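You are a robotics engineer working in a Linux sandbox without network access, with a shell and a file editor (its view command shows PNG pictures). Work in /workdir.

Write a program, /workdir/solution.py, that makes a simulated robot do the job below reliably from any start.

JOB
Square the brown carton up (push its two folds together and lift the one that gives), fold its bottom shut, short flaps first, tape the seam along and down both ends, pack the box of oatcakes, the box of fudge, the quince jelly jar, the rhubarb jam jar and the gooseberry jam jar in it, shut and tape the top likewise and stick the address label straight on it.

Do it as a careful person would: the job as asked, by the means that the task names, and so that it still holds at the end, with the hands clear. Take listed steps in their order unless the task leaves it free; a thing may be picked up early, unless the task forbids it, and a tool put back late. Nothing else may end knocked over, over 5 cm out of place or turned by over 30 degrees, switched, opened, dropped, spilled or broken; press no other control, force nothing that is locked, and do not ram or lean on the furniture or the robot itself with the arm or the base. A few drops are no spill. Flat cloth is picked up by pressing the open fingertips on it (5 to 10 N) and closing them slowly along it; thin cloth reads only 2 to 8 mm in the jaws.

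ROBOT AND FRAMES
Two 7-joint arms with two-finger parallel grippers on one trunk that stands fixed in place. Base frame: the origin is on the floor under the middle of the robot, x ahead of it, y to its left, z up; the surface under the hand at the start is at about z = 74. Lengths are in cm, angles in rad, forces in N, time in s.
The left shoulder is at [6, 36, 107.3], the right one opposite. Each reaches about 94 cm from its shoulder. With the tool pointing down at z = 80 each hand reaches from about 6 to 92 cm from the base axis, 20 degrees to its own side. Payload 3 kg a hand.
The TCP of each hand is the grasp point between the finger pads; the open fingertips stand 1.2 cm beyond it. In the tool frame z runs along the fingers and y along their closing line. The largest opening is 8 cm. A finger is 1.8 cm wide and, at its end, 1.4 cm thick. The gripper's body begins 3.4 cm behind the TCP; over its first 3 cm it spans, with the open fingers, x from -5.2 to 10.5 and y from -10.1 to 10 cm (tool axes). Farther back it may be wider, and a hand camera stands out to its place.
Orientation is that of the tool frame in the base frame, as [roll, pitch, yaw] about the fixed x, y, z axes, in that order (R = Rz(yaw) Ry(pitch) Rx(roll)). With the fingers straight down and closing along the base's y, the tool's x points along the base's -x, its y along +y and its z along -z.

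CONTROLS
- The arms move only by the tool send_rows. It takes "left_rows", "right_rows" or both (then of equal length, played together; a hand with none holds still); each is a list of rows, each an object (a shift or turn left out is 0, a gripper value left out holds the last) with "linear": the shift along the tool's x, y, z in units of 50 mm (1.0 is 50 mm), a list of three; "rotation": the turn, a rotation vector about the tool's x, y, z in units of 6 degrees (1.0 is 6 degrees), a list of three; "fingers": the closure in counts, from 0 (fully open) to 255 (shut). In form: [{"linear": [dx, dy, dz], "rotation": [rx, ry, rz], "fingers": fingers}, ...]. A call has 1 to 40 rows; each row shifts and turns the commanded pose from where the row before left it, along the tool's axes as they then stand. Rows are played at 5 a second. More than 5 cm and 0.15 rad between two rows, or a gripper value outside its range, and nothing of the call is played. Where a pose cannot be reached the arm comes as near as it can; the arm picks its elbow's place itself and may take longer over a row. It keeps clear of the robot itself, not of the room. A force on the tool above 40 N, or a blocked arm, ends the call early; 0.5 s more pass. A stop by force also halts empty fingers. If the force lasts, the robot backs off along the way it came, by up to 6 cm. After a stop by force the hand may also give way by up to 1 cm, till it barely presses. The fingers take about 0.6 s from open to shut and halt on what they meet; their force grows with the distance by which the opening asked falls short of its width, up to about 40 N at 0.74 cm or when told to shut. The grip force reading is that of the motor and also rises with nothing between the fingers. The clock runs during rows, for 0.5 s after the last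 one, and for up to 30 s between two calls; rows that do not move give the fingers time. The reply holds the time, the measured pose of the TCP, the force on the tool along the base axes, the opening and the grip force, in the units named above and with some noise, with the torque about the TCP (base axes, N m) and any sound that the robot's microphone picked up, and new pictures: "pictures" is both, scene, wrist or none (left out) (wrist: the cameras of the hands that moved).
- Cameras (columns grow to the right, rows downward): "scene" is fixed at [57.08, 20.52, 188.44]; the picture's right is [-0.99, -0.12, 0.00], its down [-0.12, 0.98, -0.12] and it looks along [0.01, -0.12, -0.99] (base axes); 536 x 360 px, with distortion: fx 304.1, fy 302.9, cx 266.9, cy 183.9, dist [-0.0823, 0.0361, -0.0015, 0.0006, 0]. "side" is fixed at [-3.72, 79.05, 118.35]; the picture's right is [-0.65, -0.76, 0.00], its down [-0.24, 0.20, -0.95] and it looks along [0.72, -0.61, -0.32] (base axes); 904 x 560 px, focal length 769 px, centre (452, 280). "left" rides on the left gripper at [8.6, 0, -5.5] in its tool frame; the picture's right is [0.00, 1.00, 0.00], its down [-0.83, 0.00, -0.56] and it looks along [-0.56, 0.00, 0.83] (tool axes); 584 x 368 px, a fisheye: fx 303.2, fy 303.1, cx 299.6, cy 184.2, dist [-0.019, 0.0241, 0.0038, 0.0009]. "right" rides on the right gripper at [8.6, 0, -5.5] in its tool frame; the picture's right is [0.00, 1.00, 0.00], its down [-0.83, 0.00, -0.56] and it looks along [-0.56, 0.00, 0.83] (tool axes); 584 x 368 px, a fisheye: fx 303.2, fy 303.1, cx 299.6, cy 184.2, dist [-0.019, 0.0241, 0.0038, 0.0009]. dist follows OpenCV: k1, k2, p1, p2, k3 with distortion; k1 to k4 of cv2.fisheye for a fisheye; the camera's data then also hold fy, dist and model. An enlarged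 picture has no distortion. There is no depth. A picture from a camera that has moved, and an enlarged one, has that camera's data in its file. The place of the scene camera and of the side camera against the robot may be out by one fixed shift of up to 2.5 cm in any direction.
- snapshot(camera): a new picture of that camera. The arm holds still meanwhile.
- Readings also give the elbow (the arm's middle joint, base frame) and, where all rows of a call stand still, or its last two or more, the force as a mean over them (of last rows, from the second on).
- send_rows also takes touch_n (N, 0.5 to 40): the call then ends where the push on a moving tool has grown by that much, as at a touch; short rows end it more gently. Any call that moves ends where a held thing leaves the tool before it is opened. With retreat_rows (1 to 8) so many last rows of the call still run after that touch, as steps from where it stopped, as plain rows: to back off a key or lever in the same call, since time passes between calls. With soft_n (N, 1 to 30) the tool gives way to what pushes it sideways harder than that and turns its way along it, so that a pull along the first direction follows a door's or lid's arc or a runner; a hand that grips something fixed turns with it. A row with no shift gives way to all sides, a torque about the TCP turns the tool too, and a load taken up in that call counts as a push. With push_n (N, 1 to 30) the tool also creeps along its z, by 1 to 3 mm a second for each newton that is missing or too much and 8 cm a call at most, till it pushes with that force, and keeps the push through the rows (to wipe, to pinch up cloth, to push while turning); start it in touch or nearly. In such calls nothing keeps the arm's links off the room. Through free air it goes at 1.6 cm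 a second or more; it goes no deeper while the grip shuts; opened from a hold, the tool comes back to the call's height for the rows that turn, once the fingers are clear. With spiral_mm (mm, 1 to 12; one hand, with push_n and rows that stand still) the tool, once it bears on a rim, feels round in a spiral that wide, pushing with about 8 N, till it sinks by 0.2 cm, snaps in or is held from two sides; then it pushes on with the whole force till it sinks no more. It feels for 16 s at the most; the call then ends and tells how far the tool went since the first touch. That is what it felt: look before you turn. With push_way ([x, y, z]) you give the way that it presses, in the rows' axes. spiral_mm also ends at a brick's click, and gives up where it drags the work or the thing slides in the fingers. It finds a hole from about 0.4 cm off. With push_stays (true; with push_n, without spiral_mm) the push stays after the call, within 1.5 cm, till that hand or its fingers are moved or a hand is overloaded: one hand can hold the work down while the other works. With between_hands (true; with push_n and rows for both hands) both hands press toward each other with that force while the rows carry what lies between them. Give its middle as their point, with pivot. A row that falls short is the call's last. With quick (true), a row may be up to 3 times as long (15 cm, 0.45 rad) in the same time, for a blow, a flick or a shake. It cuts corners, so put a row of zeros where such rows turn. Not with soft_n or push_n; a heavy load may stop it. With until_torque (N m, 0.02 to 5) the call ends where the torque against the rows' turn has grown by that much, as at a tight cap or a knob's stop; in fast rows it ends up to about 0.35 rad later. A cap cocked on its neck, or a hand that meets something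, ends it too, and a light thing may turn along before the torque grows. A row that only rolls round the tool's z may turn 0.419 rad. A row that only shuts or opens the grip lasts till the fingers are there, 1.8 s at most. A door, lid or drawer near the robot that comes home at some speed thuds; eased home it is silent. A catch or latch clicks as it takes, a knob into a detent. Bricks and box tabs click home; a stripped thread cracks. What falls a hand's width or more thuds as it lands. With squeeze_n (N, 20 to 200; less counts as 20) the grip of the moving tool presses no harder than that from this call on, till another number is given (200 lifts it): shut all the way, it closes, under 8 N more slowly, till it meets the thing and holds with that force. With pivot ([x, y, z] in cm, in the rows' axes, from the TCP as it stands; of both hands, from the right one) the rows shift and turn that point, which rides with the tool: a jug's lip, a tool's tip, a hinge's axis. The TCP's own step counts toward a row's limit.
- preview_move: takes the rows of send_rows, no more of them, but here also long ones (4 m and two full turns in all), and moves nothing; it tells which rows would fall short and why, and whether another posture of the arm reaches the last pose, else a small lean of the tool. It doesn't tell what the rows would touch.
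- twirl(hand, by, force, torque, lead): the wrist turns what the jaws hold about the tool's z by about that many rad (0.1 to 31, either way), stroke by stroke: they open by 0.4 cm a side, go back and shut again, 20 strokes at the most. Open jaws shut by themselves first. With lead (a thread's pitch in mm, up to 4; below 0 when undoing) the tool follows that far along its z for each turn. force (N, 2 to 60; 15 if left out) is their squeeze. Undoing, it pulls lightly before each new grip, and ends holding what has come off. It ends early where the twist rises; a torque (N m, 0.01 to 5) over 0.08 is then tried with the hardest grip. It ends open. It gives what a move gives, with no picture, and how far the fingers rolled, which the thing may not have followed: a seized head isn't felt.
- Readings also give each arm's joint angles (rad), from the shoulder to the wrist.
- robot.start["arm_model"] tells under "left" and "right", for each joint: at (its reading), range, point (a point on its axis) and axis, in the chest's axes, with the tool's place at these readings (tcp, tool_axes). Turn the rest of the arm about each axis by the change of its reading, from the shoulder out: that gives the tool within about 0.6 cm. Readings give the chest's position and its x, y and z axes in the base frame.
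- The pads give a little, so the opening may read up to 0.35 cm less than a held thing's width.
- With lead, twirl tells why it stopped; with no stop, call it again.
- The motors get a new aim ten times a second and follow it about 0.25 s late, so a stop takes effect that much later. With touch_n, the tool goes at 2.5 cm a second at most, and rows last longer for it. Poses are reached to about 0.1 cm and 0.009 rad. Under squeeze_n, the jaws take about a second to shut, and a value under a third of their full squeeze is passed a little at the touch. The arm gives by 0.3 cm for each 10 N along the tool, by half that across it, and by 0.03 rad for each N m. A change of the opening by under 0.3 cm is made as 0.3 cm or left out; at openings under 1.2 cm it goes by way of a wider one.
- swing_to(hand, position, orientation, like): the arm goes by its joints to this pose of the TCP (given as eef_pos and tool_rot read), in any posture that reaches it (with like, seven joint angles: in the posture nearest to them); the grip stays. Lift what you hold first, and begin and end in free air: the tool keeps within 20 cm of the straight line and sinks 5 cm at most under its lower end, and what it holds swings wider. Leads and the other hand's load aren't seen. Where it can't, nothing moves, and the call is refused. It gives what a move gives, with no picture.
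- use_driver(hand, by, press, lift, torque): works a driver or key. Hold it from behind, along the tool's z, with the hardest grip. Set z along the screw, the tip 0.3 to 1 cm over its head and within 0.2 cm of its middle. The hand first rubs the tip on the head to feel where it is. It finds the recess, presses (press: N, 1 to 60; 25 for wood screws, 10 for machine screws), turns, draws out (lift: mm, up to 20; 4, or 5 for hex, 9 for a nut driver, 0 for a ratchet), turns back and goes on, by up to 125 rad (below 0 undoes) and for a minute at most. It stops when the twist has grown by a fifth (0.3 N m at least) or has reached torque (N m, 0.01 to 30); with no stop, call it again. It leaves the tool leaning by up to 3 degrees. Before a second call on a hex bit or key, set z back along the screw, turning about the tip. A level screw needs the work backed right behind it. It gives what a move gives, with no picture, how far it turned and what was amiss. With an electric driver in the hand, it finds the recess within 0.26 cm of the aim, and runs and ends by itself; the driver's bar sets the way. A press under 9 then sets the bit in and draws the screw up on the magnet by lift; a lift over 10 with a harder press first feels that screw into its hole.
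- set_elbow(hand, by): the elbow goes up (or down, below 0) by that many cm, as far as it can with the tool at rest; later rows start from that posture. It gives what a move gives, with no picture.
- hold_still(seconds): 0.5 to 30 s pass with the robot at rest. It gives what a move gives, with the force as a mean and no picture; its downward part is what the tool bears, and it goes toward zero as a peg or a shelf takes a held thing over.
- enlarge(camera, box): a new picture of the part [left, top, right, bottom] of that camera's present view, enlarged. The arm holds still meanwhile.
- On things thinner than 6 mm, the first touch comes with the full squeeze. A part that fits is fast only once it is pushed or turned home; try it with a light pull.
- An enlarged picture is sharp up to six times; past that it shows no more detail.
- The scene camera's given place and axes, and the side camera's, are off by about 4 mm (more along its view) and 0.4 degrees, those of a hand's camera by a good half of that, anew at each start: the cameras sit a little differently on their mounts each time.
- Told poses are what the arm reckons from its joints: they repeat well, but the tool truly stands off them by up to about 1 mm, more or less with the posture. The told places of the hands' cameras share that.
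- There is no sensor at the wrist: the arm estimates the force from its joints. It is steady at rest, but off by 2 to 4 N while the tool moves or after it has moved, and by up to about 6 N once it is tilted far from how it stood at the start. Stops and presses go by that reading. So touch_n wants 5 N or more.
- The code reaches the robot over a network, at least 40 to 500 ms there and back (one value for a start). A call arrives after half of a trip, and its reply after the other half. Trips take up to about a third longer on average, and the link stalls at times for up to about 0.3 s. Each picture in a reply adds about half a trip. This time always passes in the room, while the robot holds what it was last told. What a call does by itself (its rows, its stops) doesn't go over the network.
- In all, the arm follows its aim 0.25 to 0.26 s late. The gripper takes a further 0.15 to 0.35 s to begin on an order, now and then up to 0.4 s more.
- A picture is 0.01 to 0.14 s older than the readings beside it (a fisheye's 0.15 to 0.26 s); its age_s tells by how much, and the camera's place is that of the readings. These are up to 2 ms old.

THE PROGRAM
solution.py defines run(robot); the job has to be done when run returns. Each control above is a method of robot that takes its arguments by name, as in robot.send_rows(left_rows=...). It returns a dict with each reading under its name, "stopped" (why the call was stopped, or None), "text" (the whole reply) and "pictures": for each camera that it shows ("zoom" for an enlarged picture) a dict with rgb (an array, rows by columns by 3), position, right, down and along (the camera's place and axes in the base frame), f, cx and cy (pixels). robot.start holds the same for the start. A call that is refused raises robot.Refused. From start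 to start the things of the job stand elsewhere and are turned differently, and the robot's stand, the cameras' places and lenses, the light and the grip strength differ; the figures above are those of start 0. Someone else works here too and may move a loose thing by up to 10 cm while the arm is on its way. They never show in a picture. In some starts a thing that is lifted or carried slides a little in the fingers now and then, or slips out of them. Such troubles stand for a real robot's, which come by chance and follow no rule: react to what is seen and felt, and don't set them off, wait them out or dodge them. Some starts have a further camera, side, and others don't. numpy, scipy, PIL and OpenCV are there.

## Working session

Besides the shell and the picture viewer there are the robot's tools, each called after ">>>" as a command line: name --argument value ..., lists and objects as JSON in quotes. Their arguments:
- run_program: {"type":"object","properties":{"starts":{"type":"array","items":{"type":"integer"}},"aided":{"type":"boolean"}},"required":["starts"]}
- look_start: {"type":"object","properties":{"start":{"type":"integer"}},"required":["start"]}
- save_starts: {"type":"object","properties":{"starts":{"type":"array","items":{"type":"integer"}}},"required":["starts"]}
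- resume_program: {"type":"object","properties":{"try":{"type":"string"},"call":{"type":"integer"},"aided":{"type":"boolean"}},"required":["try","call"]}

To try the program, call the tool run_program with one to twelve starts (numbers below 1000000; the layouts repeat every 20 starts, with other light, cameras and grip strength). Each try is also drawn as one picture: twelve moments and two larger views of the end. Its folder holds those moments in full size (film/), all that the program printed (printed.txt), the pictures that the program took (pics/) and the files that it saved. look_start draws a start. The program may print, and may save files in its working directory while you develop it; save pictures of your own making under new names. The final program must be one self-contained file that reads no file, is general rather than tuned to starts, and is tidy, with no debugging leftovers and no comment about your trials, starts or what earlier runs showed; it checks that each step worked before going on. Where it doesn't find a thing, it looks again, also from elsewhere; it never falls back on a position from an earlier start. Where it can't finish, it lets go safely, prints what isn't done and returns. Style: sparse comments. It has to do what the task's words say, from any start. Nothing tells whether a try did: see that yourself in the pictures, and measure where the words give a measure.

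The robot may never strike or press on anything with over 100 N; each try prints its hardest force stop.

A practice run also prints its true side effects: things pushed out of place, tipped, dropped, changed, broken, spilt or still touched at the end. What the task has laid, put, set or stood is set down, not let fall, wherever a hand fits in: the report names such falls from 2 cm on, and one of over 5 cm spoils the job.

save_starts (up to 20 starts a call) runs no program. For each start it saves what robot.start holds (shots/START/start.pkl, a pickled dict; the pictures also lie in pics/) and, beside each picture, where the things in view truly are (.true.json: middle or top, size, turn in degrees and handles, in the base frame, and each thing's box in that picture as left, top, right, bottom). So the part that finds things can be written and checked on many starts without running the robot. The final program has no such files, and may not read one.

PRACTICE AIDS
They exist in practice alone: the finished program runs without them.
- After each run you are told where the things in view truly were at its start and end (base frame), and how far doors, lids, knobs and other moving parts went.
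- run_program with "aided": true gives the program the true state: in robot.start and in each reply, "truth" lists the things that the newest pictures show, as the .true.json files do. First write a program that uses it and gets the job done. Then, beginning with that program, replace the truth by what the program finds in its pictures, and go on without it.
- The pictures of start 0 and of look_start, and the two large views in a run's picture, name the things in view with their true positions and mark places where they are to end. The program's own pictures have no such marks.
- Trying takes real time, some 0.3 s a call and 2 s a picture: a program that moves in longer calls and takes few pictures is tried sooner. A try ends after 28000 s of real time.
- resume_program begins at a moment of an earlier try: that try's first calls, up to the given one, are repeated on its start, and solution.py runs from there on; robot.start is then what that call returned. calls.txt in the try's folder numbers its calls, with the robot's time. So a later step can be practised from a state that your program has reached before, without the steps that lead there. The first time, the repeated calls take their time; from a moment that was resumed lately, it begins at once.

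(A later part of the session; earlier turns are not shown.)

```bash
cd /workdir; cat dev/harness.py; cat dev/whole.py; cat dev/brief.sh; cat dev/shots.py; cat dev/stand.py; cat dev/vis.py; cat dev/smoke.py; cat dev/build.py
```

```text
import re,sys,os,pickle,traceback,time
np.set_printoptions(precision=2,suppress=True,linewidth=170)
LOG=open('log.txt','w',buffering=1)
def log(*a): LOG.write(' '.join(map(str,a))+'\n')
START=int(os.getcwd().split('start')[-1].split('_')[0]) if 'start' in os.getcwd() else 0
MODELS=pickle.load(open('/workdir/shots/%d/start.pkl'%(START%20),'rb'))['arm_model']
TRUTH={}; NOW={}; VERBOSE=[True]
def _truth(r):
    if r.get('truth'):
        NOW.clear(); NOW.update({t['name']:t for t in r['truth']}); TRUTH.update(NOW)
def words(r): return [l[:150] for l in r.get('text','').split('\n') if l and not l.startswith(('left_','right_','chest','time_s','truth','stops so','right joints','left joints'))]
def tstr():
    c=NOW.get('brown carton',{})
    return '%s %s/%s '%(c.get('centre'),c.get('yaw'),c.get('tilt'))+' '.join('%s=%.0f'%(''.join(w[0] for w in n.split()[2:4]).replace('bw','Bw'),t['now']) for n,t in sorted(NOW.items()) if 'now' in t)
_note=Arms.note; LAST={}; NCALL=[0]
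def note(self,r):
    old=self.state; _note(self,r); _truth(r); NCALL[0]+=1
    f=[x for x in traceback.extract_stack()[:-1] if x.name not in ('move','go','grip','swing','note','<lambda>','both')][-1]
    s='#%d %s:%d t=%.0f'%(CALLS[0],f.name,f.lineno,r['time_s'])
    for h in SIDE:
        if np.abs(vec(*r[h+'_eef_pos'])-old[h+"_eef_pos"]).max()>.15 or abs(r[h+'_width']-old[h+'_width'])>.1:
            q=vec(*r[h+'_joint angles']); ch=self.chains[h]; m=np.minimum(q-ch.low,ch.high-q)
            s+=' %s%s F%s w%.1f'%(h[0].upper(),np.round(r[h+'_eef_pos'],1),np.round(r[h+'_ft_force']).astype(int),r[h+'_width'])+(' j%d:%.2f'%(m.argmin()+1,m.min()) if m.min()<.12 else '')+(' q3=%.1f'%q[2] if abs(q[2])>1 else '')
    t=re.sub(r" (bb|fb|lb|rb)=90| Bw=93| [lr]w=87| ..=-?[01]\b","",tstr()) if NOW else ""
    if t!=LAST.get('t'): s+=' | '+t; LAST['t']=t
    s=re.sub(r" (bb|fb|lb|rb)=90| Bw=93| [lr]w=87","",s)
    if VERBOSE[0] or words(r): log(s,*words(r))
    return r
Arms.note=note
def zoom(robot,c,p,size):
    import json
    cam=json.load(open('/workdir/shots/%d/pics/000_%s.json'%(START%20,c))); H,W=cv2.imread('/workdir/shots/%d/pics/000_%s.png'%(START%20,c)).shape[:2]
    d=vec(*p)-cam['position']; z=d@cam['along']; u=cam['cx']+cam['f']*(d@cam['right'])/z; v=cam['cy']+cam['f']*(d@cam['down'])/z; r=cam['f']*size/z/2
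    _truth(robot.enlarge(camera=c,box=[int(b) for b in (max(0,u-r*W/H),max(0,v-r),min(W,u+r*W/H),min(H,v+r))]))
print=log
def run(robot):
    robot=Proxy(robot)
    _truth(robot.start)
    try: trial(robot)
    except Exception as e: log('FAILED',repr(e)[:200],[(x.name,x.lineno) for x in traceback.extract_tb(e.__traceback__)][2:])
def cam_pose(target,dist,along,up):
    a=unit(along); Rt=frame(a,up)@frame(vec(-0.56,0,0.83),X).T
    return target-a*dist-Rt@vec(8.6,0,-5.5),Rt,None
SHOTS=[]
def keep(tag,cam,r,**extra):
    _truth(r); pic=dict(r['pictures'][cam if cam in r['pictures'] else 'zoom']); pic['rgb']=cv2.imencode('.png',pic['rgb'])[1]
    pickle.dump(dict(tag=tag,cam=cam,pic=pic,now=dict(NOW),all=dict(TRUTH),**extra),open('shot_%03d_%s_%s.pkl'%(len(SHOTS),tag,cam),'wb')); SHOTS.append(tag)

CALLS=[0]; JOB=[None]
class Proxy:
    def __init__(self,robot): self._r=robot; self.start=dict(robot.start,arm_model=MODELS)
    def __getattr__(self,name):
        a=getattr(self._r,name)
        if name in ('start','Refused') or not callable(a): return a
        def call(**k):
            try: r=a(**k)
            except self._r.Refused as e:
                CALLS[0]+=1; log('#%d REFUSED'%CALLS[0],name,str(e)[:120]); raise
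            CALLS[0]+=1
            if name=='snapshot':
                j=JOB[0]; f=[x.name for x in traceback.extract_stack()[:-1] if x.name not in ('look','<lambda>','<listcomp>','see','see_logged','see_flaps')][-1]
                keep('%04d_%s'%(CALLS[0],f),k['camera'],r,centre=j.centre,heading=j.heading,corner=j.corner,mount=dict(j.mount),cast=dict(j.cast),pose={h:j.arms.pose(h) for h in SIDE})
            return r
        return call
def true_carton(job):
    t=NOW.get('brown carton')
    return t and (t['centre'],t['yaw'],t['tilt'])
_see=Job.see
def see_logged(self,*a,**k):
    before=(*self.centre[:2],self.heading); t0=time.process_time(); del FITS[:]
    try: r=_see(self,*a,**k)
    finally: txt=' '.join('[%.0f %.3f %.2f]'%(f.merit,f.bare,f.around) for f in FITS)
    log('SEE',vec(*before),'->',vec(*self.centre[:2],self.heading),r[0],np.round(r[1]),txt,'cpu %.1f'%(time.process_time()-t0),'| true',tstr() if NOW else '')
    return r
Job.see=see_logged
_let=Job.let_go
def let_logged(self):
    e=sys.exc_info()[1]; log('RETRY',repr(e)[:130],[(x.name,x.lineno) for x in traceback.extract_tb(e.__traceback__) if x.name not in('go','move','<lambda>','persist')] if e else '',' '.join('[%.0f %.3f %.2f]'%(f.merit,f.bare,f.around) for f in FITS[-6:])); _let(self)
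Job.let_go=let_logged
_hold=Job.see_hold
def hold_logged(self):
    r=_hold(self); t=NOW.get('red tape gun'); x=''
    if t:
        p,R=self.arms.pose('right'); c=R.T@(vec(*t['centre'])-p); h=R.T@(vec(*t['handles'][0])-p)
        x='true pivot %.1f centre %s'%(math.degrees(math.atan2(c[2]-h[2],h[0]-c[0])),c)
    log('HOLD',r,self.hold[0]-GUN_GRIP,'pivot %.1f'%math.degrees(math.asin(self.hold[1][0,2])),x,'grip',self.arms.state['right_grasp_force']); return r
Job.see_hold=hold_logged
FITS=[]; _measure=Fit.measure
def measure(self): _measure(self); FITS.append(self); del FITS[:-8]
Fit.measure=measure
TRAIL=[]; STEP=[0]; _rows=Arms.rows
def rows_logged(self,*a):
    rows,trail=_rows(self,*a); j=JOB[0]
    f=[x.name for x in traceback.extract_stack()[:-1] if x.name not in ('move','go','grip','swing','<lambda>','both')][-1]
    if j: TRAIL.append((STEP[0],f,j.centre,j.heading,trail))
    return rows,trail
Arms.rows=rows_logged
def items_now(): return {k.split()[-1 if 'box' in k else 0][:4]:(*v['centre'],v['yaw'],v['tilt']) for k,v in NOW.items() if 'box of' in k or ' jar' in k}
_put=Job.put_in
def put_logged(self,item,*a):
    _put(self,item,*a)
    if TRUTH:
        _truth(self.arms.robot._r.snapshot(camera='scene')); CALLS[0]+=1
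        log('PUT',item.name,{k:(*np.round(rot(Z,-self.heading)@(vec(*v[:3])-self.centre),1).tolist(),round(wrap(v[3]-self.heading,90)),v[4]) for k,v in items_now().items() if abs(v[1]-self.centre[1])<12})
Job.put_in=put_logged
def save_state(job,tag):
    pickle.dump(TRAIL,open('trail.pkl','wb'))
    d={k:v for k,v in job.__dict__.items() if k not in ('arms','items','put_back')}
    d['items']=[{k:v for k,v in i.__dict__.items() if k!='tint'} for i in job.items]; d['aim']=job.arms.aim
    pickle.dump(d,open('state_%04d_%s.pkl'%(CALLS[0],tag),'wb'))
def load_state(job,run,call):
    import glob
    d=pickle.load(open(glob.glob('/workdir/runs/%s*/state_%04d_*.pkl'%(run,call))[0],'rb'))
    for i,v in zip(job.items,d.pop('items')): i.__dict__.update(v)
    job.arms.aim=d.pop('aim'); job.__dict__.update(d); CALLS[0]=call
def whole(robot,first=0,last=99,resume=None):
    job=JOB[0]=Job(robot)
    if resume: load_state(job,*resume)
    for k,(name,step) in list(enumerate(job.steps()))[first:last]:
        save_state(job,str(k)); log('=== STEP',k,name,'call',CALLS[0],'t=%.0f'%job.arms.state['time_s'])
        STEP[0]=k; job.persist(step,4)
        if k<2: log('edge',job.edge,'gun',job.gun,'label',job.label,'items',[i.pose for i in job.items],'mount',job.mount)
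        if k==3: log('spot',job.spot)
    save_state(job,'end'); log('=== END call',CALLS[0],'t=%.0f'%job.arms.state['time_s'])
    return job
def gun_in_hand(job,robot,tag=''):
    _truth(robot.snapshot(camera='right')); t=NOW.get('red tape gun')
    if not t: return log('GUN unseen')
    p,R=job.arms.pose('right'); c=R.T@(vec(*t['centre'])-p); h=R.T@(vec(*t['handles'][0])-p)
    log('GUN',tag,'centre',c,'handle',h,'pivot %.1f'%math.degrees(math.atan2(c[2]-h[2],h[0]-c[0])),'w',job.arms.width('right'),job.arms.state['right_grasp_force'])
def trial(robot): whole(robot)
#!/bin/bash
# usage: brief.sh RUN [pattern]
for d in /workdir/runs/$1*; do echo "--- $(basename $d)"; grep -E "${2:-^PUT|^tape|^HOLD|^RETRY|=== END|spot|stopped in|REFUSED|FAILED|thud|left the tool|^not done}" $d/log.txt | grep -v "changed by as much" | cut -c1-${3:-210}; done
import pickle,glob,cv2,numpy as np,os
def shot(f):
    d=pickle.load(open(f,'rb')); d['pic']['rgb']=cv2.imdecode(d['pic']['rgb'],1); d['file']=f; return d
def shots(run,pat): return [shot(f) for f in sorted(glob.glob('/workdir/runs/%s*/shot_*%s*.pkl'%(run,pat)))]
def sheet(ims,cols,H=None,names=None):
    if os.path.exists('/tmp/m.png'): os.remove('/tmp/m.png')
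    out=[]
    for k,i in enumerate(ims):
        if i.ndim==2: i=cv2.cvtColor(np.clip(i,0,255).astype(np.uint8),cv2.COLOR_GRAY2RGB)
        i=cv2.cvtColor(np.ascontiguousarray(i),cv2.COLOR_RGB2BGR)
        if H: i=cv2.resize(i,(int(i.shape[1]*H/i.shape[0]),H),interpolation=cv2.INTER_AREA)
        if names: cv2.putText(i,str(names[k]),(4,14),0,0.5,(0,255,255),1)
        out.append(i)
    rows=[np.hstack(out[k:k+cols]) for k in range(0,len(out),cols)]; W=max(r.shape[1] for r in rows)
    cv2.imwrite('/tmp/m.png',np.vstack([np.pad(r,((0,0),(0,W-r.shape[1]),(0,0))) for r in rows]))
def name(d): return d['file'].split('/')[-2][4:].replace('start','')+' '+d['tag']
exec(open('/workdir/dev/vis.py').read())
def true_standing(s):
    A=s['all']; t=A['brown carton']; lw=None
    for n,f in (('left wall',0),('right wall',0),('back wall',1)):
        k='brown carton '+n
        if k in s['now']: lw=180-s['now'][k]['now'] if f else s['now'][k]['now']
    if lw is None: lw=A['brown carton left wall']['now']
    up=t['centre'][2]<82; h=wrap(t['yaw'],180); corner=180-lw if up else lw
    c=vec(*t['centre'][:2],0)-0.175*way(h+90)-7*way(h+corner)
    return vec(*c[:2],h,corner),(83.8 if up else 90.7)
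def view_of(s,fingers=False):
    p=dict(s['pic']); p['position']=vec(*p['position'])+s['pose'][s['cam']][1]@s['mount'][s['cam']]
    return View(p,s['cast'][s['cam']],fingers)
def groups(S):
    G=[]
    for s in S:
        n=int(s['tag'][:4])
        if G and G[-1][-1]['file'].split('/')[-2]==s['file'].split('/')[-2] and int(G[-1][-1]['tag'][:4])==n-1: G[-1].append(s)
        else: G.append([s])
    return G
import sys,time; sys.path.insert(0,'/workdir/dev')
from shots import *
exec(open('/workdir/src/core.py').read()); exec(open('/workdir/src/sight.py').read())
np.set_printoptions(precision=2,suppress=True,linewidth=190)
def rgb_of(pic,v):
    K=np.array([[pic['f'],0,pic['cx']],[0,pic['fy'],pic['cy']],[0,0,1]])
    return cv2.remap(pic['rgb'],*cv2.fisheye.initUndistortRectifyMap(K,np.array(pic['dist']),np.eye(3),v.LENS,v.known.shape[::-1],cv2.CV_32FC1),cv2.INTER_LINEAR)
def draw(im,v,solids,col=(0,255,0)):
    m,part=v.outline(solids); e=(cv2.dilate(m,np.ones((3,3)))-m)>0; im[part][e]=col; return im
def bystart(run,pat=''):
    D={}
    for s in shots(run,pat): D.setdefault(int(name(s).split()[0]),[]).append(s)
    return D
# runs solution.py (dev build) on a fake robot: catches typos; pictures are replayed from run 055_start22
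import os,sys,pickle,glob,numpy as np,cv2
from scipy.spatial.transform import Rotation as R
os.makedirs('/tmp/smoke_start22',exist_ok=True); os.chdir('/tmp/smoke_start22'); os.system('rm -f *')
G={'__name__':'sol'}; exec(compile(open('/workdir/solution.py').read(),'solution.py','exec'),G)
SH=[pickle.load(open(f,'rb')) for f in sorted(glob.glob('/workdir/runs/055_start22/shot_*.pkl'))]
class Fake:
    class Refused(Exception): pass
    def __init__(s):
        s.start=pickle.load(open('/workdir/shots/2/start.pkl','rb')); s.s={k:v for k,v in s.start.items() if k!='pictures'}; s.s.update(stopped=None,text=''); s.n=0
    def r(s,dt,text=''): s.s['time_s']+=dt; return dict(s.s,text=text)
    def send_rows(s,**k):
        import traceback; st=[x.name for x in traceback.extract_stack()]
        for h in ('left','right'):
            p=np.array(s.s[h+'_eef_pos']); r=R.from_euler('xyz',s.s[h+'_tool_rot'])
            for row in k.get(h+'_rows',[]):
                assert np.linalg.norm(row['linear'])<=1.001 and np.linalg.norm(row['rotation'])*np.radians(6)<=0.1501
                p=p+r.apply(np.array(row['linear'])*5); r=r*R.from_rotvec(np.array(row['rotation'])*np.radians(6)); n=len(k[h+'_rows'])
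                if 'fingers' in row:
                    w=8*(1-row['fingers']/255)
                    if w<0.1: w=2.2 if any('gun' in x for x in st) else 4.0 if 'pick' in st else 0.32 if any('stand_' in x for x in st) else 0
                    s.s[h+'_width']=w
            s.s[h+'_eef_pos']=list(p); s.s[h+'_tool_rot']=list(r.as_euler('xyz'))
        return s.r(n/5+.7,'heard: rip, snap' if 'tape' in st else '')
    def swing_to(s,hand,position,orientation,like): s.s[hand+'_eef_pos']=position; s.s[hand+'_tool_rot']=orientation; return s.r(2.5)
    def hold_still(s,seconds): return s.r(seconds)
    def snapshot(s,camera):
        if s.n<14 and SH[s.n]['cam']==camera: d=SH[s.n]; s.n+=1
        else: d=[x for x in SH[2:4] if x['cam']==camera][0]
        p=dict(d['pic']); p['rgb']=cv2.imdecode(p['rgb'],1); return dict(s.r(.2),pictures={camera:p})
J=G['Job']; see=J.see; SEQ={}
def fake_see(self,*states,hands=None):
    import traceback; st=[x.name for x in traceback.extract_stack()]
    for x in states: x[0](*x[1][0])
    if getattr(self.arms.robot,'_r',self.arms.robot).n<14: return see(self,*states)
    f=[x for x in st if x in('square_up','stand_bottom_up','shut','check_shut','taped','turn_over','pack','put_in','label_carton')][-1]; n=SEQ[f]=SEQ.get(f,-1)+1
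    k=min(n,len(states)-1) if f in('stand_bottom_up','turn_over') else 0
    forms=states[k][1]; m=n%2 if f in('shut','pack') else 3 if f=='square_up' else 0
    return k,np.array(forms[min(m,len(forms)-1)],float)
J.see=fake_see
G['handle_in_grip']=lambda *a:(np.array([-1.,0,0]),0.)
G['run'](Fake())
if os.path.exists('log.txt'): os.system("grep -E '===|FAILED|RETRY' log.txt | cut -c1-400 | tail -%s"%(sys.argv[1] if len(sys.argv)>1 else 2))
import sys,os
# usage: build.py [tail]   -> solution.py
parts=[open('/workdir/src/%s.py'%n).read().rstrip()+'\n' for n in ('core','sight','job') if os.path.exists('/workdir/src/%s.py'%n)]
s='\n\n'.join(parts)
if len(sys.argv)>1: s+='\n\n'+open('/workdir/dev/harness.py').read()+'\n'+open(sys.argv[1]).read()
open('/workdir/solution.py','w').write(s)
compile(s,'solution.py','exec')
```

```bash
cd /workdir; python3 dev/build.py dev/whole.py && python3 dev/smoke.py 3
```

```text
=== STEP 7 shutting and taping the top call 249 t=460
=== STEP 8 sticking the label on call 320 t=619
=== END call 352 t=690
solution.py:177: UserWarning: Gimbal lock detected. Setting third angle to zero since it is not possible to uniquely determine all angles.
  reply = self.note(self.robot.send_rows(**{h + "_rows": rows[h][first:first + 40] for h in rows}, **options))
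```

>>> run_program --starts '[30,34,23]' --aided true

```text
start 30: the program ran to its end; ended at 347 s after 193 calls; force stops 5, the hardest at 99 N; side effects: parcel front bottom is still touched; picture: runs/063_start30/film.png
truly, at the start (base frame, cm): brown carton middle [50.5, -1.3, 74.2], turned -94.0 degrees; box of oatcakes middle [65.4, 41.2, 77.4], turned -73.0 degrees; brown carton inside top [46.3, -1.0, 81.3], turned -94.0 degrees; box of fudge middle [59.1, 31.9, 77.1], turned -73.0 degrees; quince jelly jar middle [46.0, 37.8, 77.5], turned -73.0 degrees; rhubarb jam jar middle [49.7, 29.5, 77.5], turned -73.0 degrees; gooseberry jam jar middle [54.6, 40.5, 77.5], turned -73.0 degrees; address label middle [55.2, -48.4, 81.5], turned -92.0 degrees; brown carton back top flap middle [57.8, -15.8, 75.1], turned to 0.0 degrees (shut 90.0, open 0.0); brown carton back wall middle [49.5, -15.2, 75.1], turned to 178.0 degrees (shut 90.0, open 0.0); preserves tray middle [56.4, 36.4, 74.5], turned -73.0 degrees; brown carton back bottom flap middle [41.1, -14.6, 75.1], turned to 0.0 degrees (shut 90.0, open 0.0); brown carton front top flap middle [58.8, -1.9, 74.2], turned to 0.0 degrees (shut 90.0, open 0.0); brown carton right bottom flap middle [41.3, -17.7, 74.4], turned to -0.0 degrees (shut 90.0, open 0.0); brown carton left top flap middle [58.6, 1.1, 74.8], turned to 0.0 degrees (shut 90.0, open 0.0); brown carton left wall middle [50.7, 1.7, 74.8], turned to 2.0 degrees (shut 90.0, open 0.0)
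truly, at the end (base frame, cm): brown carton middle [58.1, 9.0, 85.9], turned -178.0 degrees; box of oatcakes middle [65.4, 41.2, 77.4], turned -73.0 degrees; brown carton inside top [58.3, 1.8, 90.1], turned -178.0 degrees; box of fudge middle [59.1, 31.9, 77.1], turned -73.0 degrees; quince jelly jar middle [46.0, 37.8, 77.5], turned -73.0 degrees; rhubarb jam jar middle [49.7, 29.5, 77.5], turned -73.0 degrees; gooseberry jam jar middle [54.6, 40.5, 77.5], turned -73.0 degrees; address label middle [55.2, -48.4, 81.5], turned -92.0 degrees; brown carton front bottom flap middle [58.2, 5.4, 90.7], turned to 90.0 degrees (shut 90.0, open 0.0); brown carton back bottom flap middle [57.7, -1.8, 90.7], turned to 90.0 degrees (shut 90.0, open 0.0); brown carton back wall middle [57.8, -5.4, 85.9], turned to 92.8 degrees (shut 90.0, open 0.0); brown carton left bottom flap middle [64.6, 2.1, 90.3], turned to 89.7 degrees (shut 90.0, open 0.0); brown carton right bottom flap middle [51.3, 1.4, 90.3], turned to 89.7 degrees (shut 90.0, open 0.0); brown carton left wall middle [68.1, 2.0, 85.9], turned to 87.2 degrees (shut 90.0, open 0.0); brown carton right wall middle [47.8, 1.5, 85.9], turned to 87.2 degrees (shut 90.0, open 0.0); brown carton back top flap middle [57.8, -5.4, 77.5], turned to 0.6 degrees (shut 90.0, open 0.0)
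truly, parts that move: brown carton back top flap turns from 90 (shut) to 0 (open) degrees: 0 at the start, -1.2 to 4.7 on the way, 0.6 at the end; brown carton back wall turns from 90 (shut) to 0 (open) degrees: 178 at the start, 45 to 178 on the way, 92.8 at the end; brown carton back bottom flap turns from 90 (shut) to 0 (open) degrees: 0 at the start, -1.7 to 90.1 on the way, 90 at the end; brown carton front top flap turns from 90 (shut) to 0 (open) degrees: 0 at the start, -0.4 to 1.7 on the way, 0.6 at the end; brown carton right bottom flap turns from 90 (shut) to 0 (open) degrees: -0 at the start, -0 to 103.5 on the way, 89.7 at the end; brown carton left top flap turns from 90 (shut) to 0 (open) degrees: 0 at the start, 0 to 0 on the way, 0 at the end; brown carton left wall turns from 90 (shut) to 0 (open) degrees: 2 at the start, 2 to 135 on the way, 87.2 at the end; brown carton right top flap turns from 90 (shut) to 0 (open) degrees: -0 at the start, -0 to -0 on the way, 0 at the end

start 34: the program ran to its end; ended at 83 s after 49 calls; force stops 0; side effects: none; picture: runs/063_start34/film.png
truly, at the start (base frame, cm): brown carton middle [45.4, 5.7, 74.2], turned -90.0 degrees; box of oatcakes middle [45.3, 44.0, 77.4], turned -11.0 degrees; brown carton inside top [41.2, 5.7, 81.3], turned -90.0 degrees; box of fudge middle [50.5, 34.0, 77.1], turned -11.0 degrees; quince jelly jar middle [39.2, 25.3, 77.5], turned -11.0 degrees; rhubarb jam jar middle [48.2, 24.6, 77.5], turned -11.0 degrees; gooseberry jam jar middle [40.9, 34.2, 77.5], turned -11.0 degrees; address label middle [48.9, -44.3, 81.5], turned -90.0 degrees; preserves tray middle [45.4, 33.8, 74.5], turned -11.0 degrees; brown carton back wall middle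 [45.5, -8.3, 75.1], turned to 178.0 degrees (shut 90.0, open 0.0); brown carton back top flap middle [53.8, -8.3, 75.1], turned to 0.0 degrees (shut 90.0, open 0.0); brown carton back bottom flap middle [37.1, -8.3, 75.1], turned to 0.0 degrees (shut 90.0, open 0.0); brown carton right bottom flap middle [37.5, -11.3, 74.4], turned to -0.0 degrees (shut 90.0, open 0.0); brown carton front top flap middle [53.8, 5.7, 74.2], turned to 0.0 degrees (shut 90.0, open 0.0); brown carton left wall middle [45.5, 8.7, 74.8], turned to 2.0 degrees (shut 90.0, open 0.0); brown carton left top flap middle [53.4, 8.7, 74.8], turned to 0.0 degrees (shut 90.0, open 0.0)
truly, at the end (base frame, cm): brown carton middle [41.5, -1.0, 74.2], turned -116.0 degrees; box of oatcakes middle [45.3, 44.0, 77.4], turned -11.0 degrees; brown carton inside top [37.7, 0.8, 81.3], turned -116.0 degrees; box of fudge middle [50.5, 34.0, 77.1], turned -11.0 degrees; quince jelly jar middle [39.2, 25.3, 77.5], turned -11.0 degrees; rhubarb jam jar middle [48.2, 24.6, 77.5], turned -11.0 degrees; gooseberry jam jar middle [40.9, 34.2, 77.5], turned -11.0 degrees; address label middle [48.9, -44.3, 81.5], turned -90.0 degrees; brown carton left wall middle [42.8, 1.7, 74.8], turned to 2.0 degrees (shut 90.0, open 0.0); brown carton left top flap middle [50.0, -1.9, 74.8], turned to 0.2 degrees (shut 90.0, open 0.0); brown carton left bottom flap middle [35.7, 5.2, 74.8], turned to 0.4 degrees (shut 90.0, open 0.0); brown carton right wall middle [33.9, -16.3, 74.4], turned to 2.0 degrees (shut 90.0, open 0.0); brown carton back wall middle [35.3, -13.6, 75.1], turned to 178.0 degrees (shut 90.0, open 0.0); brown carton right top flap middle [41.1, -19.8, 74.4], turned to -0.0 degrees (shut 90.0, open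 0.0); brown carton right bottom flap middle [26.8, -12.7, 74.4], turned to -0.1 degrees (shut 90.0, open 0.0); brown carton front top flap middle [49.0, -4.8, 74.2], turned to 0.0 degrees (shut 90.0, open 0.0)
truly, parts that move: brown carton back wall turns from 90 (shut) to 0 (open) degrees: 178 at the start, 178 to 178 on the way, 178 at the end; brown carton back top flap turns from 90 (shut) to 0 (open) degrees: 0 at the start, 0 to 0 on the way, -0 at the end; brown carton back bottom flap turns from 90 (shut) to 0 (open) degrees: 0 at the start, 0 to 0.5 on the way, 0.5 at the end; brown carton right bottom flap turns from 90 (shut) to 0 (open) degrees: -0 at the start, -0.1 to -0 on the way, -0.1 at the end; brown carton front top flap turns from 90 (shut) to 0 (open) degrees: 0 at the start, 0 to 0 on the way, 0 at the end; brown carton left wall turns from 90 (shut) to 0 (open) degrees: 2 at the start, 2 to 2 on the way, 2 at the end; brown carton left top flap turns from 90 (shut) to 0 (open) degrees: 0 at the start, 0 to 0.2 on the way, 0.2 at the end; brown carton left bottom flap turns from 90 (shut) to 0 (open) degrees: 0 at the start, 0 to 0.4 on the way, 0.4 at the end

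start 23: the program ran to its end; ended at 347 s after 188 calls; force stops 5, the hardest at 97 N; side effects: parcel back bottom is still touched; parcel front bottom is still touched; picture: runs/063_start23/film.png
truly, at the start (base frame, cm): brown carton middle [66.2, 1.9, 74.2], turned -114.0 degrees; box of oatcakes middle [79.1, 26.8, 77.4], turned -170.0 degrees; brown carton inside top [62.3, 3.6, 81.3], turned -114.0 degrees; box of fudge middle [70.6, 34.2, 77.1], turned -170.0 degrees; quince jelly jar middle [78.0, 46.5, 77.5], turned -170.0 degrees; rhubarb jam jar middle [69.3, 43.8, 77.5], turned -170.0 degrees; gooseberry jam jar middle [79.6, 37.6, 77.5], turned -169.0 degrees; address label middle [62.1, -49.6, 81.5], turned -103.0 degrees; brown carton back top flap middle [68.2, -14.2, 75.1], turned to 0.0 degrees (shut 90.0, open 0.0); brown carton back wall middle [60.5, -10.9, 75.1], turned to 178.0 degrees (shut 90.0, open 0.0); brown carton back bottom flap middle [52.8, -7.5, 75.1], turned to 0.0 degrees (shut 90.0, open 0.0); brown carton right bottom flap middle [52.0, -10.4, 74.4], turned to -0.0 degrees (shut 90.0, open 0.0); red tape gun middle [64.9, -35.1, 76.9], turned 0.0 degrees; brown carton front top flap middle [73.8, -1.4, 74.2], turned to 0.0 degrees (shut 90.0, open 0.0); brown carton left top flap middle [74.7, 1.5, 74.8], turned to 0.0 degrees (shut 90.0, open 0.0); brown carton left wall middle [67.4, 4.7, 74.8], turned to 2.0 degrees (shut 90.0, open 0.0)
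truly, at the end (base frame, cm): brown carton middle [61.4, 9.5, 85.9], turned 175.0 degrees; box of oatcakes middle [79.1, 26.8, 77.4], turned -170.0 degrees; brown carton inside top [60.8, 2.3, 90.1], turned 175.0 degrees; box of fudge middle [70.6, 34.2, 77.1], turned -170.0 degrees; quince jelly jar middle [78.0, 46.5, 77.5], turned -170.0 degrees; rhubarb jam jar middle [69.3, 43.8, 77.5], turned -170.0 degrees; gooseberry jam jar middle [79.6, 37.6, 77.5], turned -169.0 degrees; address label middle [62.1, -49.6, 81.5], turned -103.0 degrees; brown carton front bottom flap middle [61.1, 5.9, 90.7], turned to 90.2 degrees (shut 90.0, open 0.0); brown carton back bottom flap middle [59.9, -1.2, 90.7], turned to 90.2 degrees (shut 90.0, open 0.0); brown carton back wall middle [59.6, -4.8, 85.9], turned to 92.8 degrees (shut 90.0, open 0.0); brown carton right bottom flap middle [53.9, 2.7, 90.3], turned to 89.9 degrees (shut 90.0, open 0.0); brown carton left bottom flap middle [67.1, 2.0, 90.3], turned to 89.9 degrees (shut 90.0, open 0.0); brown carton right wall middle [50.3, 3.2, 85.9], turned to 87.2 degrees (shut 90.0, open 0.0); brown carton left wall middle [70.6, 1.5, 85.9], turned to 87.2 degrees (shut 90.0, open 0.0); brown carton back top flap middle [59.6, -4.8, 77.5], turned to -0.2 degrees (shut 90.0, open 0.0)
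truly, parts that move: brown carton back top flap turns from 90 (shut) to 0 (open) degrees: 0 at the start, -1.5 to 4.4 on the way, -0.2 at the end; brown carton back wall turns from 90 (shut) to 0 (open) degrees: 178 at the start, 45 to 178 on the way, 92.8 at the end; brown carton back bottom flap turns from 90 (shut) to 0 (open) degrees: 0 at the start, -1.9 to 90.3 on the way, 90.2 at the end; brown carton right bottom flap turns from 90 (shut) to 0 (open) degrees: -0 at the start, -0 to 104.2 on the way, 89.9 at the end; brown carton front top flap turns from 90 (shut) to 0 (open) degrees: 0 at the start, -0.8 to 3 on the way, 0.6 at the end; brown carton left top flap turns from 90 (shut) to 0 (open) degrees: 0 at the start, 0 to 0 on the way, 0 at the end; brown carton left wall turns from 90 (shut) to 0 (open) degrees: 2 at the start, 2 to 135 on the way, 87.2 at the end; brown carton right top flap turns from 90 (shut) to 0 (open) degrees: -0 at the start, -0 to -0 on the way, 0 at the end
```

```bash
cd /workdir; dev/brief.sh 063; for s in 30 34 23; do echo; grep -E "^SEE|===" runs/063_start$s/log.txt | cut -c1-230; done
```

```text
--- 063_start23
spot [58.5  4.   0. ]
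HOLD True [0. 0. 0.] pivot -4.5 true pivot -2.7 centre [-3.92  1.81  1.1 ] grip 38.3
HOLD True [0. 0. 0.] pivot -4.3 true pivot -2.9 centre [-4.1   1.7   1.12] grip 37.8
tape 13 1 Counter({'rip': 13, 'snap': 1})
#155 carry_to_spot:891 t=299 R[ 58.7  -5.4 102.6] F[0 0 0] w8.0
#156 carry_to_spot:892 t=300 R[58.6 -5.5 93.6] F[0 1 2] w4.2
#157 carry_to_spot:893 t=302 R[58.8 -5.  92. ] F[-2  0  4] w4.2 | [60.8, 9.5, 85.9] 176.0/90 bt=-2 stopped in row 4 (right hand): the force on the tool passed its limit at 56 N (the readings are from after the 
RETRY Trouble('stopped in row 4 (right hand): the force on the tool passed its limit at 56 N (the readings are from after the stop); the [('turn_over', 1213), ('carry_to_spot', 893)] [347 0.009 0.10] [116 0.057
#167 splay:1225 t=317 L[60.2  7.4 92.3] F[-1  1  4] w0.0 R[59.3 -3.  92.3] F[-1  2 -1] w0.0 | [61.3, 9.4, 85.9] 175.0/90 stopped in row 7 (left hand): the force on the tool passed its limit at 80 N (the reading
RETRY Trouble('stopped in row 7 (left hand): the force on the tool passed its limit at 80 N (the readings are from after the stop); the  [('pack', 1302), ('splay', 1225), ('both', 638)] [394 0.001 0.11]
#174 splay:1225 t=327 L[60.6  7.4 92.3] F[0 1 2] w0.0 R[60.  -3.1 92.3] F[-2  0  4] w0.0 | [61.2, 9.5, 85.9] 176.0/90 stopped in row 7 (left hand): the force on the tool passed its limit at 84 N (the readings a
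RETRY Trouble('stopped in row 7 (left hand): the force on the tool passed its limit at 84 N (the readings are from after the stop); the  [('pack', 1302), ('splay', 1225), ('both', 638)] [398 0.001 0.11]
#181 splay:1225 t=337 L[60.8  7.4 92.3] F[-1  0  4] w0.0 R[59.9 -2.9 92.3] F[-1  1  0] w0.0 | [61.3, 9.4, 85.9] 175.0/90 stopped in row 7 (left hand): the force on the tool passed its limit at 76 N (the reading
RETRY Trouble('stopped in row 7 (left hand): the force on the tool passed its limit at 76 N (the readings are from after the stop); the  [('pack', 1302), ('splay', 1225), ('both', 638)] [399 0.001 0.11]
#188 splay:1225 t=347 L[60.8  7.6 92.3] F[-1 -1  4] w0.0 R[59.9 -2.9 92.3] F[-2  0  3] w0.0 | [61.4, 9.5, 85.9] 175.0/90 stopped in row 7 (left hand): the force on the tool passed its limit at 97 N (the reading
FAILED Trouble('stopped in row 7 (left hand): the force on the tool passed its limit at 97 N (the readings are from after the stop); the commanded pose is now the measured one') [('whole', 1509), ('persist', 67
--- 063_start30
spot [56.  3.  0.]
HOLD True [0. 0. 0.] pivot -1.8 true pivot -1.7 centre [-3.68  1.68  1.28] grip 23.1
HOLD True [0. 0. 0.] pivot -2.8 true pivot -2.2 centre [-4.12  1.73  1.17] grip 22.8
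tape 12 2 Counter({'rip': 12, 'snap': 1})
#160 carry_to_spot:891 t=296 R[ 57.8  -6.  102.6] F[-2 -1  0] w8.0
#161 carry_to_spot:892 t=298 R[57.9 -5.9 93.7] F[0 0 1] w4.2
#162 carry_to_spot:893 t=299 R[58.1 -5.6 92. ] F[-2  0  5] w4.2 | [57.8, 8.8, 85.9] -178.0/90 stopped in row 4 (right hand): the force on the tool passed its limit at 54 N (the readings are from after the stop)
RETRY Trouble('stopped in row 4 (right hand): the force on the tool passed its limit at 54 N (the readings are from after the stop); the [('turn_over', 1213), ('carry_to_spot', 893)] [409 0.002 0.07] [160 0.045
#172 splay:1225 t=314 L[57.5  6.7 92.3] F[ 3 -1  4] w0.1 R[58.  -3.8 92.2] F[-1 -2  5] w0.0 | [58.0, 8.8, 85.9] -178.0/90 stopped in row 7 (left hand): the force on the tool passed its limit at 96 N (the readin
RETRY Trouble('stopped in row 7 (left hand): the force on the tool passed its limit at 96 N (the readings are from after the stop); the  [('pack', 1302), ('splay', 1225), ('both', 638)] [451 0.000 0.08]
#179 splay:1225 t=325 L[58.   6.6 92.3] F[2 1 5] w0.0 R[58.  -3.6 92.3] F[-1 -1  3] w0.0 | [58.1, 8.8, 85.9] -179.0/90 stopped in row 7 (right hand): the force on the tool passed its limit at 74 N (the readings
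RETRY Trouble('stopped in row 7 (right hand): the force on the tool passed its limit at 74 N (the readings are from after the stop); the [('pack', 1302), ('splay', 1225), ('both', 638)] [464 0.000 0.09]
#186 splay:1225 t=336 L[57.9  6.8 92.3] F[1 0 3] w0.0 R[58.2 -3.6 92.3] F[-2 -2  4] w0.0 | [58.1, 8.9, 85.9] -179.0/90 stopped in row 7 (left hand): the force on the tool passed its limit at 99 N (the readings 
RETRY Trouble('stopped in row 7 (left hand): the force on the tool passed its limit at 99 N (the readings are from after the stop); the  [('pack', 1302), ('splay', 1225), ('both', 638)] [459 0.000 0.08]
#193 splay:1225 t=347 L[57.9  6.9 92.3] F[2 1 2] w0.0 R[58.2 -3.6 92.3] F[0 0 3] w0.0 | [58.1, 9.0, 85.9] -178.0/90 stopped in row 7 (left hand): the force on the tool passed its limit at 68 N (the readings are
FAILED Trouble('stopped in row 7 (left hand): the force on the tool passed its limit at 68 N (the readings are from after the stop); the commanded pose is now the measured one') [('whole', 1509), ('persist', 67
--- 063_start34
RETRY Trouble('the left hand did not get where it was sent') [('square_up', 840), ('push_folds', 820), ('both', 638)] [554 0.001 0.04]
RETRY Trouble('the left hand did not get where it was sent') [('square_up', 840), ('push_folds', 820), ('both', 638)] [574 0.000 0.05]
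RETRY Trouble('the left hand did not get where it was sent') [('square_up', 840), ('push_folds', 820), ('both', 638)] [557 0.000 0.05]
FAILED Trouble('the left hand did not get where it was sent') [('whole', 1509), ('persist', 673), ('square_up', 840), ('push_folds', 820), ('both', 638), ('move', 189)]

=== STEP 0 finding the things call 0 t=0
=== STEP 1 checking the cameras call 8 t=7
=== STEP 2 squaring the carton up call 16 t=27
SEE [50.04 -8.4  -4.4 ] -> [49.91 -8.31 -4.23] 0 [2.] [610 0.000 0.06] cpu 0.3 | true [50.5, -1.3, 74.2] -94.0/0 bb=0 bt=0 Bw=178 ft=0 lb=0 lt=0 lw=2 rb=-0
SEE [ 45.91  -7.31 -10.  ] -> [46.71 -7.53 -8.42] 0 [2.] [554 0.000 0.08] cpu 0.3 | true [47.8, -0.5, 74.2] -98.0/0 bb=0 bt=0 Bw=178 fb=0 lb=0 lt=0 lw=2 rb=-0
SEE [47.61 -1.45 -8.42] -> [47.43 -2.48 -8.53] 0 [77.] [612 0.000 0.10] cpu 0.3 | true [47.7, -0.8, 74.2] -99.0/0 bb=0 bt=0 Bw=103 lb=0 lw=77 rb=-0 rt=-0 rw=77
=== STEP 3 standing it bottom up call 41 t=81
SEE [47.43 -2.48 -8.53] -> [47.48 -2.48 -8.62] 0 [77.] [606 0.000 0.10] [172 0.078 0.37] cpu 0.9 | true [47.7, -0.8, 74.2] -99.0/0 bb=0 bt=0 Bw=103 lb=0 lt=0 lw=77 rt=-0 rw=77
SEE [56.  3.  0.] -> [56.21  2.74 -0.21] 1 [76.  1. -0.  0.  1.] [100 0.219 0.40] [581 0.000 0.14] cpu 0.9 | true [57.8, 9.9, 85.9] -180.0/90 bb=-0 bt=0 Bw=103 fb=0 lb=0 lw=77 rb=-0 rw=77
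=== STEP 4 shutting and taping the bottom call 61 t=117
SEE [56.21  2.74 -0.21] -> [56.21  2.78 -0.25] 0 [77.  1.  0.  0.  2.] [583 0.000 0.14] cpu 0.7 | true [57.8, 9.9, 85.9] -180.0/90 bb=-0 Bw=103 fb=0 ft=0 lb=0 lw=77 rb=-0 rw=77
SEE [56.21  2.78 -0.25] -> [56.53  2.28 -3.56] 0 [87. 60.  0. 56. -1.] [514 0.001 0.08] cpu 0.6 | true [57.3, 9.4, 85.9] 176.0/90 bb=-2 bt=1 Bw=94 fb=-0 ft=-0 lb=51 lw=86 rb=52
SEE [56.53  2.28 -3.56] -> [57.38  1.38  1.53] 0 [90. 83. 95. 92. 92.] [191 0.001 0.02] cpu 0.4 | true [57.7, 8.4, 85.9] -178.0/90 bb=90 Bw=93 fb=90 ft=-0 lb=90 rb=90 rt=0 rw=87
SEE [57.38  1.38  1.53] -> [57.74  1.29  2.05] 0 [88. 95. 90. 93. 95.] [404 0.001 0.07] cpu 0.6 | true [57.8, 8.5, 85.9] -178.0/90 bb=90 bt=1 Bw=93 fb=90 lb=90 lw=87 rb=90 rw=87
=== STEP 5 turning it over call 154 t=286
SEE [57.74  1.29  2.05] -> [57.84  1.25  2.47] 2 [88.  1.  2.  1.  3.] [409 0.002 0.07] [160 0.045 0.39] [452 0.000 0.08] cpu 1.4 | true [57.8, 8.5, 85.9] -178.0/90 bb=90 Bw=93 fb=90 ft=1 lb=90 lw=87 rb=90 rw=87
SEE [57.84  1.25  2.47] -> [57.79  1.39  2.09] 2 [88.  1. -0.  1.  4.] [400 0.001 0.07] [144 0.047 0.40] [455 0.000 0.09] cpu 1.4 | true [57.8, 8.8, 85.9] -178.0/90 bb=90 Bw=93 fb=90 ft=2 lb=90 lw=87 rb=90 rw=87
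=== STEP 6 packing call 167 t=306
SEE [57.79  1.39  2.09] -> [57.76  1.41  1.93] 0 [88.  1.  0.  2.  4.] [451 0.000 0.08] cpu 0.6 | true [57.8, 8.8, 85.9] -178.0/90 bb=90 Bw=93 fb=90 ft=2 lb=90 lw=87 rb=90 rw=87
SEE [57.76  1.41  1.93] -> [57.92  1.54  1.64] 0 [87.  1.  0.  2.  3.] [464 0.000 0.09] cpu 0.6 | true [58.0, 8.8, 85.9] -178.0/90 bb=90 Bw=93 fb=90 ft=1 lb=90 lw=87 rb=90 rw=87
SEE [57.92  1.54  1.64] -> [58.    1.68  1.33] 0 [88.  1.  1.  1.  2.] [459 0.000 0.08] cpu 0.7 | true [58.0, 8.8, 85.9] -179.0/90 bb=90 Bw=93 fb=90 ft=0 lb=90 lw=87 rb=90 rw=87
SEE [58.    1.68  1.33] -> [58.03  1.6   1.1 ] 0 [88.  1.  1.  1.  3.] [459 0.000 0.08] cpu 0.7 | true [58.1, 8.9, 85.9] -179.0/90 bb=90 Bw=93 fb=90 ft=1 lb=90 lw=87 rb=90 rw=87

=== STEP 0 finding the things call 0 t=0
=== STEP 1 checking the cameras call 8 t=6
=== STEP 2 squaring the carton up call 16 t=24
SEE [45.06 -1.32  0.03] -> [45.42 -1.27 -0.01] 0 [1.] [642 0.000 0.01] cpu 0.3 | true [45.4, 5.7, 74.2] -90.0/0 bb=0 bt=0 Bw=178 lb=0 lt=0 lw=2 rb=-0 rt=-0
SEE [ 37.42  -7.27 -30.  ] -> [ 38.27  -7.41 -26.5 ] 0 [2.] [554 0.001 0.04] cpu 0.3 | true [41.5, -1.0, 74.2] -116.0/0 bb=0 bt=-0 Bw=178 fb=0 lb=0 lt=0 lw=2 rb=-0
SEE [ 38.27  -7.41 -26.5 ] -> [ 38.32  -7.34 -26.48] 0 [0.] [574 0.000 0.05] cpu 0.3 | true [41.5, -1.0, 74.2] -116.0/0 bb=0 bt=-0 Bw=178 lb=0 lt=0 lw=2 rb=-0 rt=-0
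SEE [ 38.32  -7.34 -26.48] -> [ 38.31  -7.34 -26.43] 0 [2.] [557 0.000 0.05] cpu 0.3 | true [41.5, -1.0, 74.2] -116.0/0 bb=0 bt=-0 Bw=178 lb=0 lt=0 lw=2 rb=-0 rt=-0
SEE [ 38.31  -7.34 -26.43] -> [ 38.33  -7.38 -26.49] 0 [1.] [579 0.000 0.05] cpu 0.3 | true [41.5, -1.0, 74.2] -116.0/0 bb=0 bt=-0 Bw=178 fb=0 lb=0 lt=0 lw=2 rb=-0

=== STEP 0 finding the things call 0 t=0
=== STEP 1 checking the cameras call 8 t=8
=== STEP 2 squaring the carton up call 16 t=27
SEE [ 63.34  -4.41 -23.91] -> [ 63.32  -4.48 -23.74] 0 [2.] [656 0.000 0.03] cpu 0.3 | true [66.2, 1.9, 74.2] -114.0/0 bb=0 bt=0 Bw=178 ft=0 lb=0 lt=0 lw=2 rb=-0
SEE [59.32 -1.48 -5.  ] -> [59.66 -1.54 -4.68] 0 [2.] [591 0.001 0.06] cpu 0.3 | true [60.2, 5.5, 74.2] -95.0/0 bb=0 bt=0 Bw=178 fb=0 lb=0 lt=0 lw=2 rb=-0
SEE [60.16  4.59 -4.68] -> [60.17  3.77 -4.64] 0 [77.] [535 0.002 0.10] cpu 0.3 | true [60.3, 5.2, 74.2] -95.0/0 bb=0 bt=0 Bw=103 lb=0 lw=77 rb=-0 rt=-0 rw=77
=== STEP 3 standing it bottom up call 41 t=85
SEE [60.17  3.77 -4.64] -> [60.19  3.71 -4.52] 0 [77.] [513 0.005 0.09] [190 0.097 0.37] cpu 0.9 | true [60.3, 5.2, 74.2] -95.0/0 bb=0 bt=0 Bw=103 lb=0 lt=0 lw=77 rb=-0 rw=77
SEE [58.5  4.   0. ] -> [58.46  3.88 -0.15] 1 [76. -0. -2.  2.  2.] [87 0.166 0.46] [488 0.001 0.15] cpu 0.9 | true [60.3, 10.9, 85.9] -180.0/90 bb=-0 bt=0 Bw=104 fb=0 lb=0 lw=76 rb=-0 rw=76
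=== STEP 4 shutting and taping the bottom call 60 t=119
SEE [58.46  3.88 -0.15] -> [58.54  3.91 -0.18] 0 [76.  0. -2.  2.  1.] [489 0.000 0.15] cpu 0.7 | true [60.3, 10.9, 85.9] -180.0/90 bb=-0 Bw=104 fb=0 ft=0 lb=0 lw=76 rb=-0 rw=76
SEE [58.54  3.91 -0.18] -> [58.29  2.95 -7.92] 0 [88. 55.  0. 69. -1.] [437 0.002 0.13] cpu 0.6 | true [59.8, 9.7, 85.9] 173.0/90 bb=-2 bt=1 Bw=94 fb=-0 lb=51 lw=86 rb=52 rw=86
SEE [58.29  2.95 -7.92] -> [59.51  2.38 -5.16] 0 [90. 90. 87. 89. 90.] [177 0.000 0.10] cpu 0.4 | true [60.7, 8.9, 85.9] 175.0/90 bb=90 Bw=93 fb=90 ft=-0 lb=90 rb=90 rt=0 rw=87
SEE [59.51  2.38 -5.16] -> [59.98  2.07 -5.25] 0 [85. 79. 99. 88. 90.] [347 0.006 0.10] cpu 0.6 | true [60.8, 9.1, 85.9] 176.0/90 bb=90 bt=1 Bw=93 fb=90 lb=90 lw=87 rb=90 rw=87
=== STEP 5 turning it over call 149 t=288
SEE [59.98  2.07 -5.25] -> [59.63  1.66 -3.82] 2 [86. -1. -2.  3.  4.] [347 0.009 0.10] [116 0.057 0.41] [357 0.006 0.12] cpu 1.4 | true [60.8, 9.1, 85.9] 176.0/90 bb=90 Bw=93 fb=90 ft=1 lb=90 lw=87 rb=90 rw=87
SEE [59.63  1.66 -3.82] -> [59.77  2.09 -4.22] 2 [87.  0. -2.  2.  4.] [368 0.004 0.09] [143 0.059 0.39] [394 0.001 0.11] cpu 1.3 | true [60.8, 9.4, 85.9] 176.0/90 bb=90 Bw=93 fb=90 ft=1 lb=90 lw=87 rb=90 rw=87
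=== STEP 6 packing call 162 t=309
SEE [59.77  2.09 -4.22] -> [59.79  2.11 -4.22] 0 [87.  1. -1.  2.  4.] [394 0.001 0.11] cpu 0.6 | true [60.8, 9.4, 85.9] 176.0/90 bb=90 Bw=93 fb=90 ft=1 lb=90 lw=87 rb=90 rw=87
SEE [59.79  2.11 -4.22] -> [60.33  2.2  -4.39] 0 [87.  1.  0.  1.  2.] [398 0.001 0.11] cpu 0.7 | true [61.3, 9.4, 85.9] 175.0/90 bb=90 Bw=93 fb=90 ft=1 lb=90 lw=87 rb=90 rw=87
SEE [60.33  2.2  -4.39] -> [60.33  2.24 -4.64] 0 [87.  1. -1.  2.  3.] [399 0.001 0.11] cpu 0.7 | true [61.3, 9.5, 85.9] 176.0/90 bb=90 Bw=93 fb=90 ft=1 lb=90 lw=87 rb=90 rw=87
SEE [60.33  2.24 -4.64] -> [60.4   2.34 -4.62] 0 [87.  1.  0.  2.  3.] [379 0.001 0.11] cpu 0.7 | true [61.3, 9.5, 85.9] 175.0/90 bb=90 Bw=93 fb=90 ft=1 lb=90 lw=87 rb=90 rw=87
```

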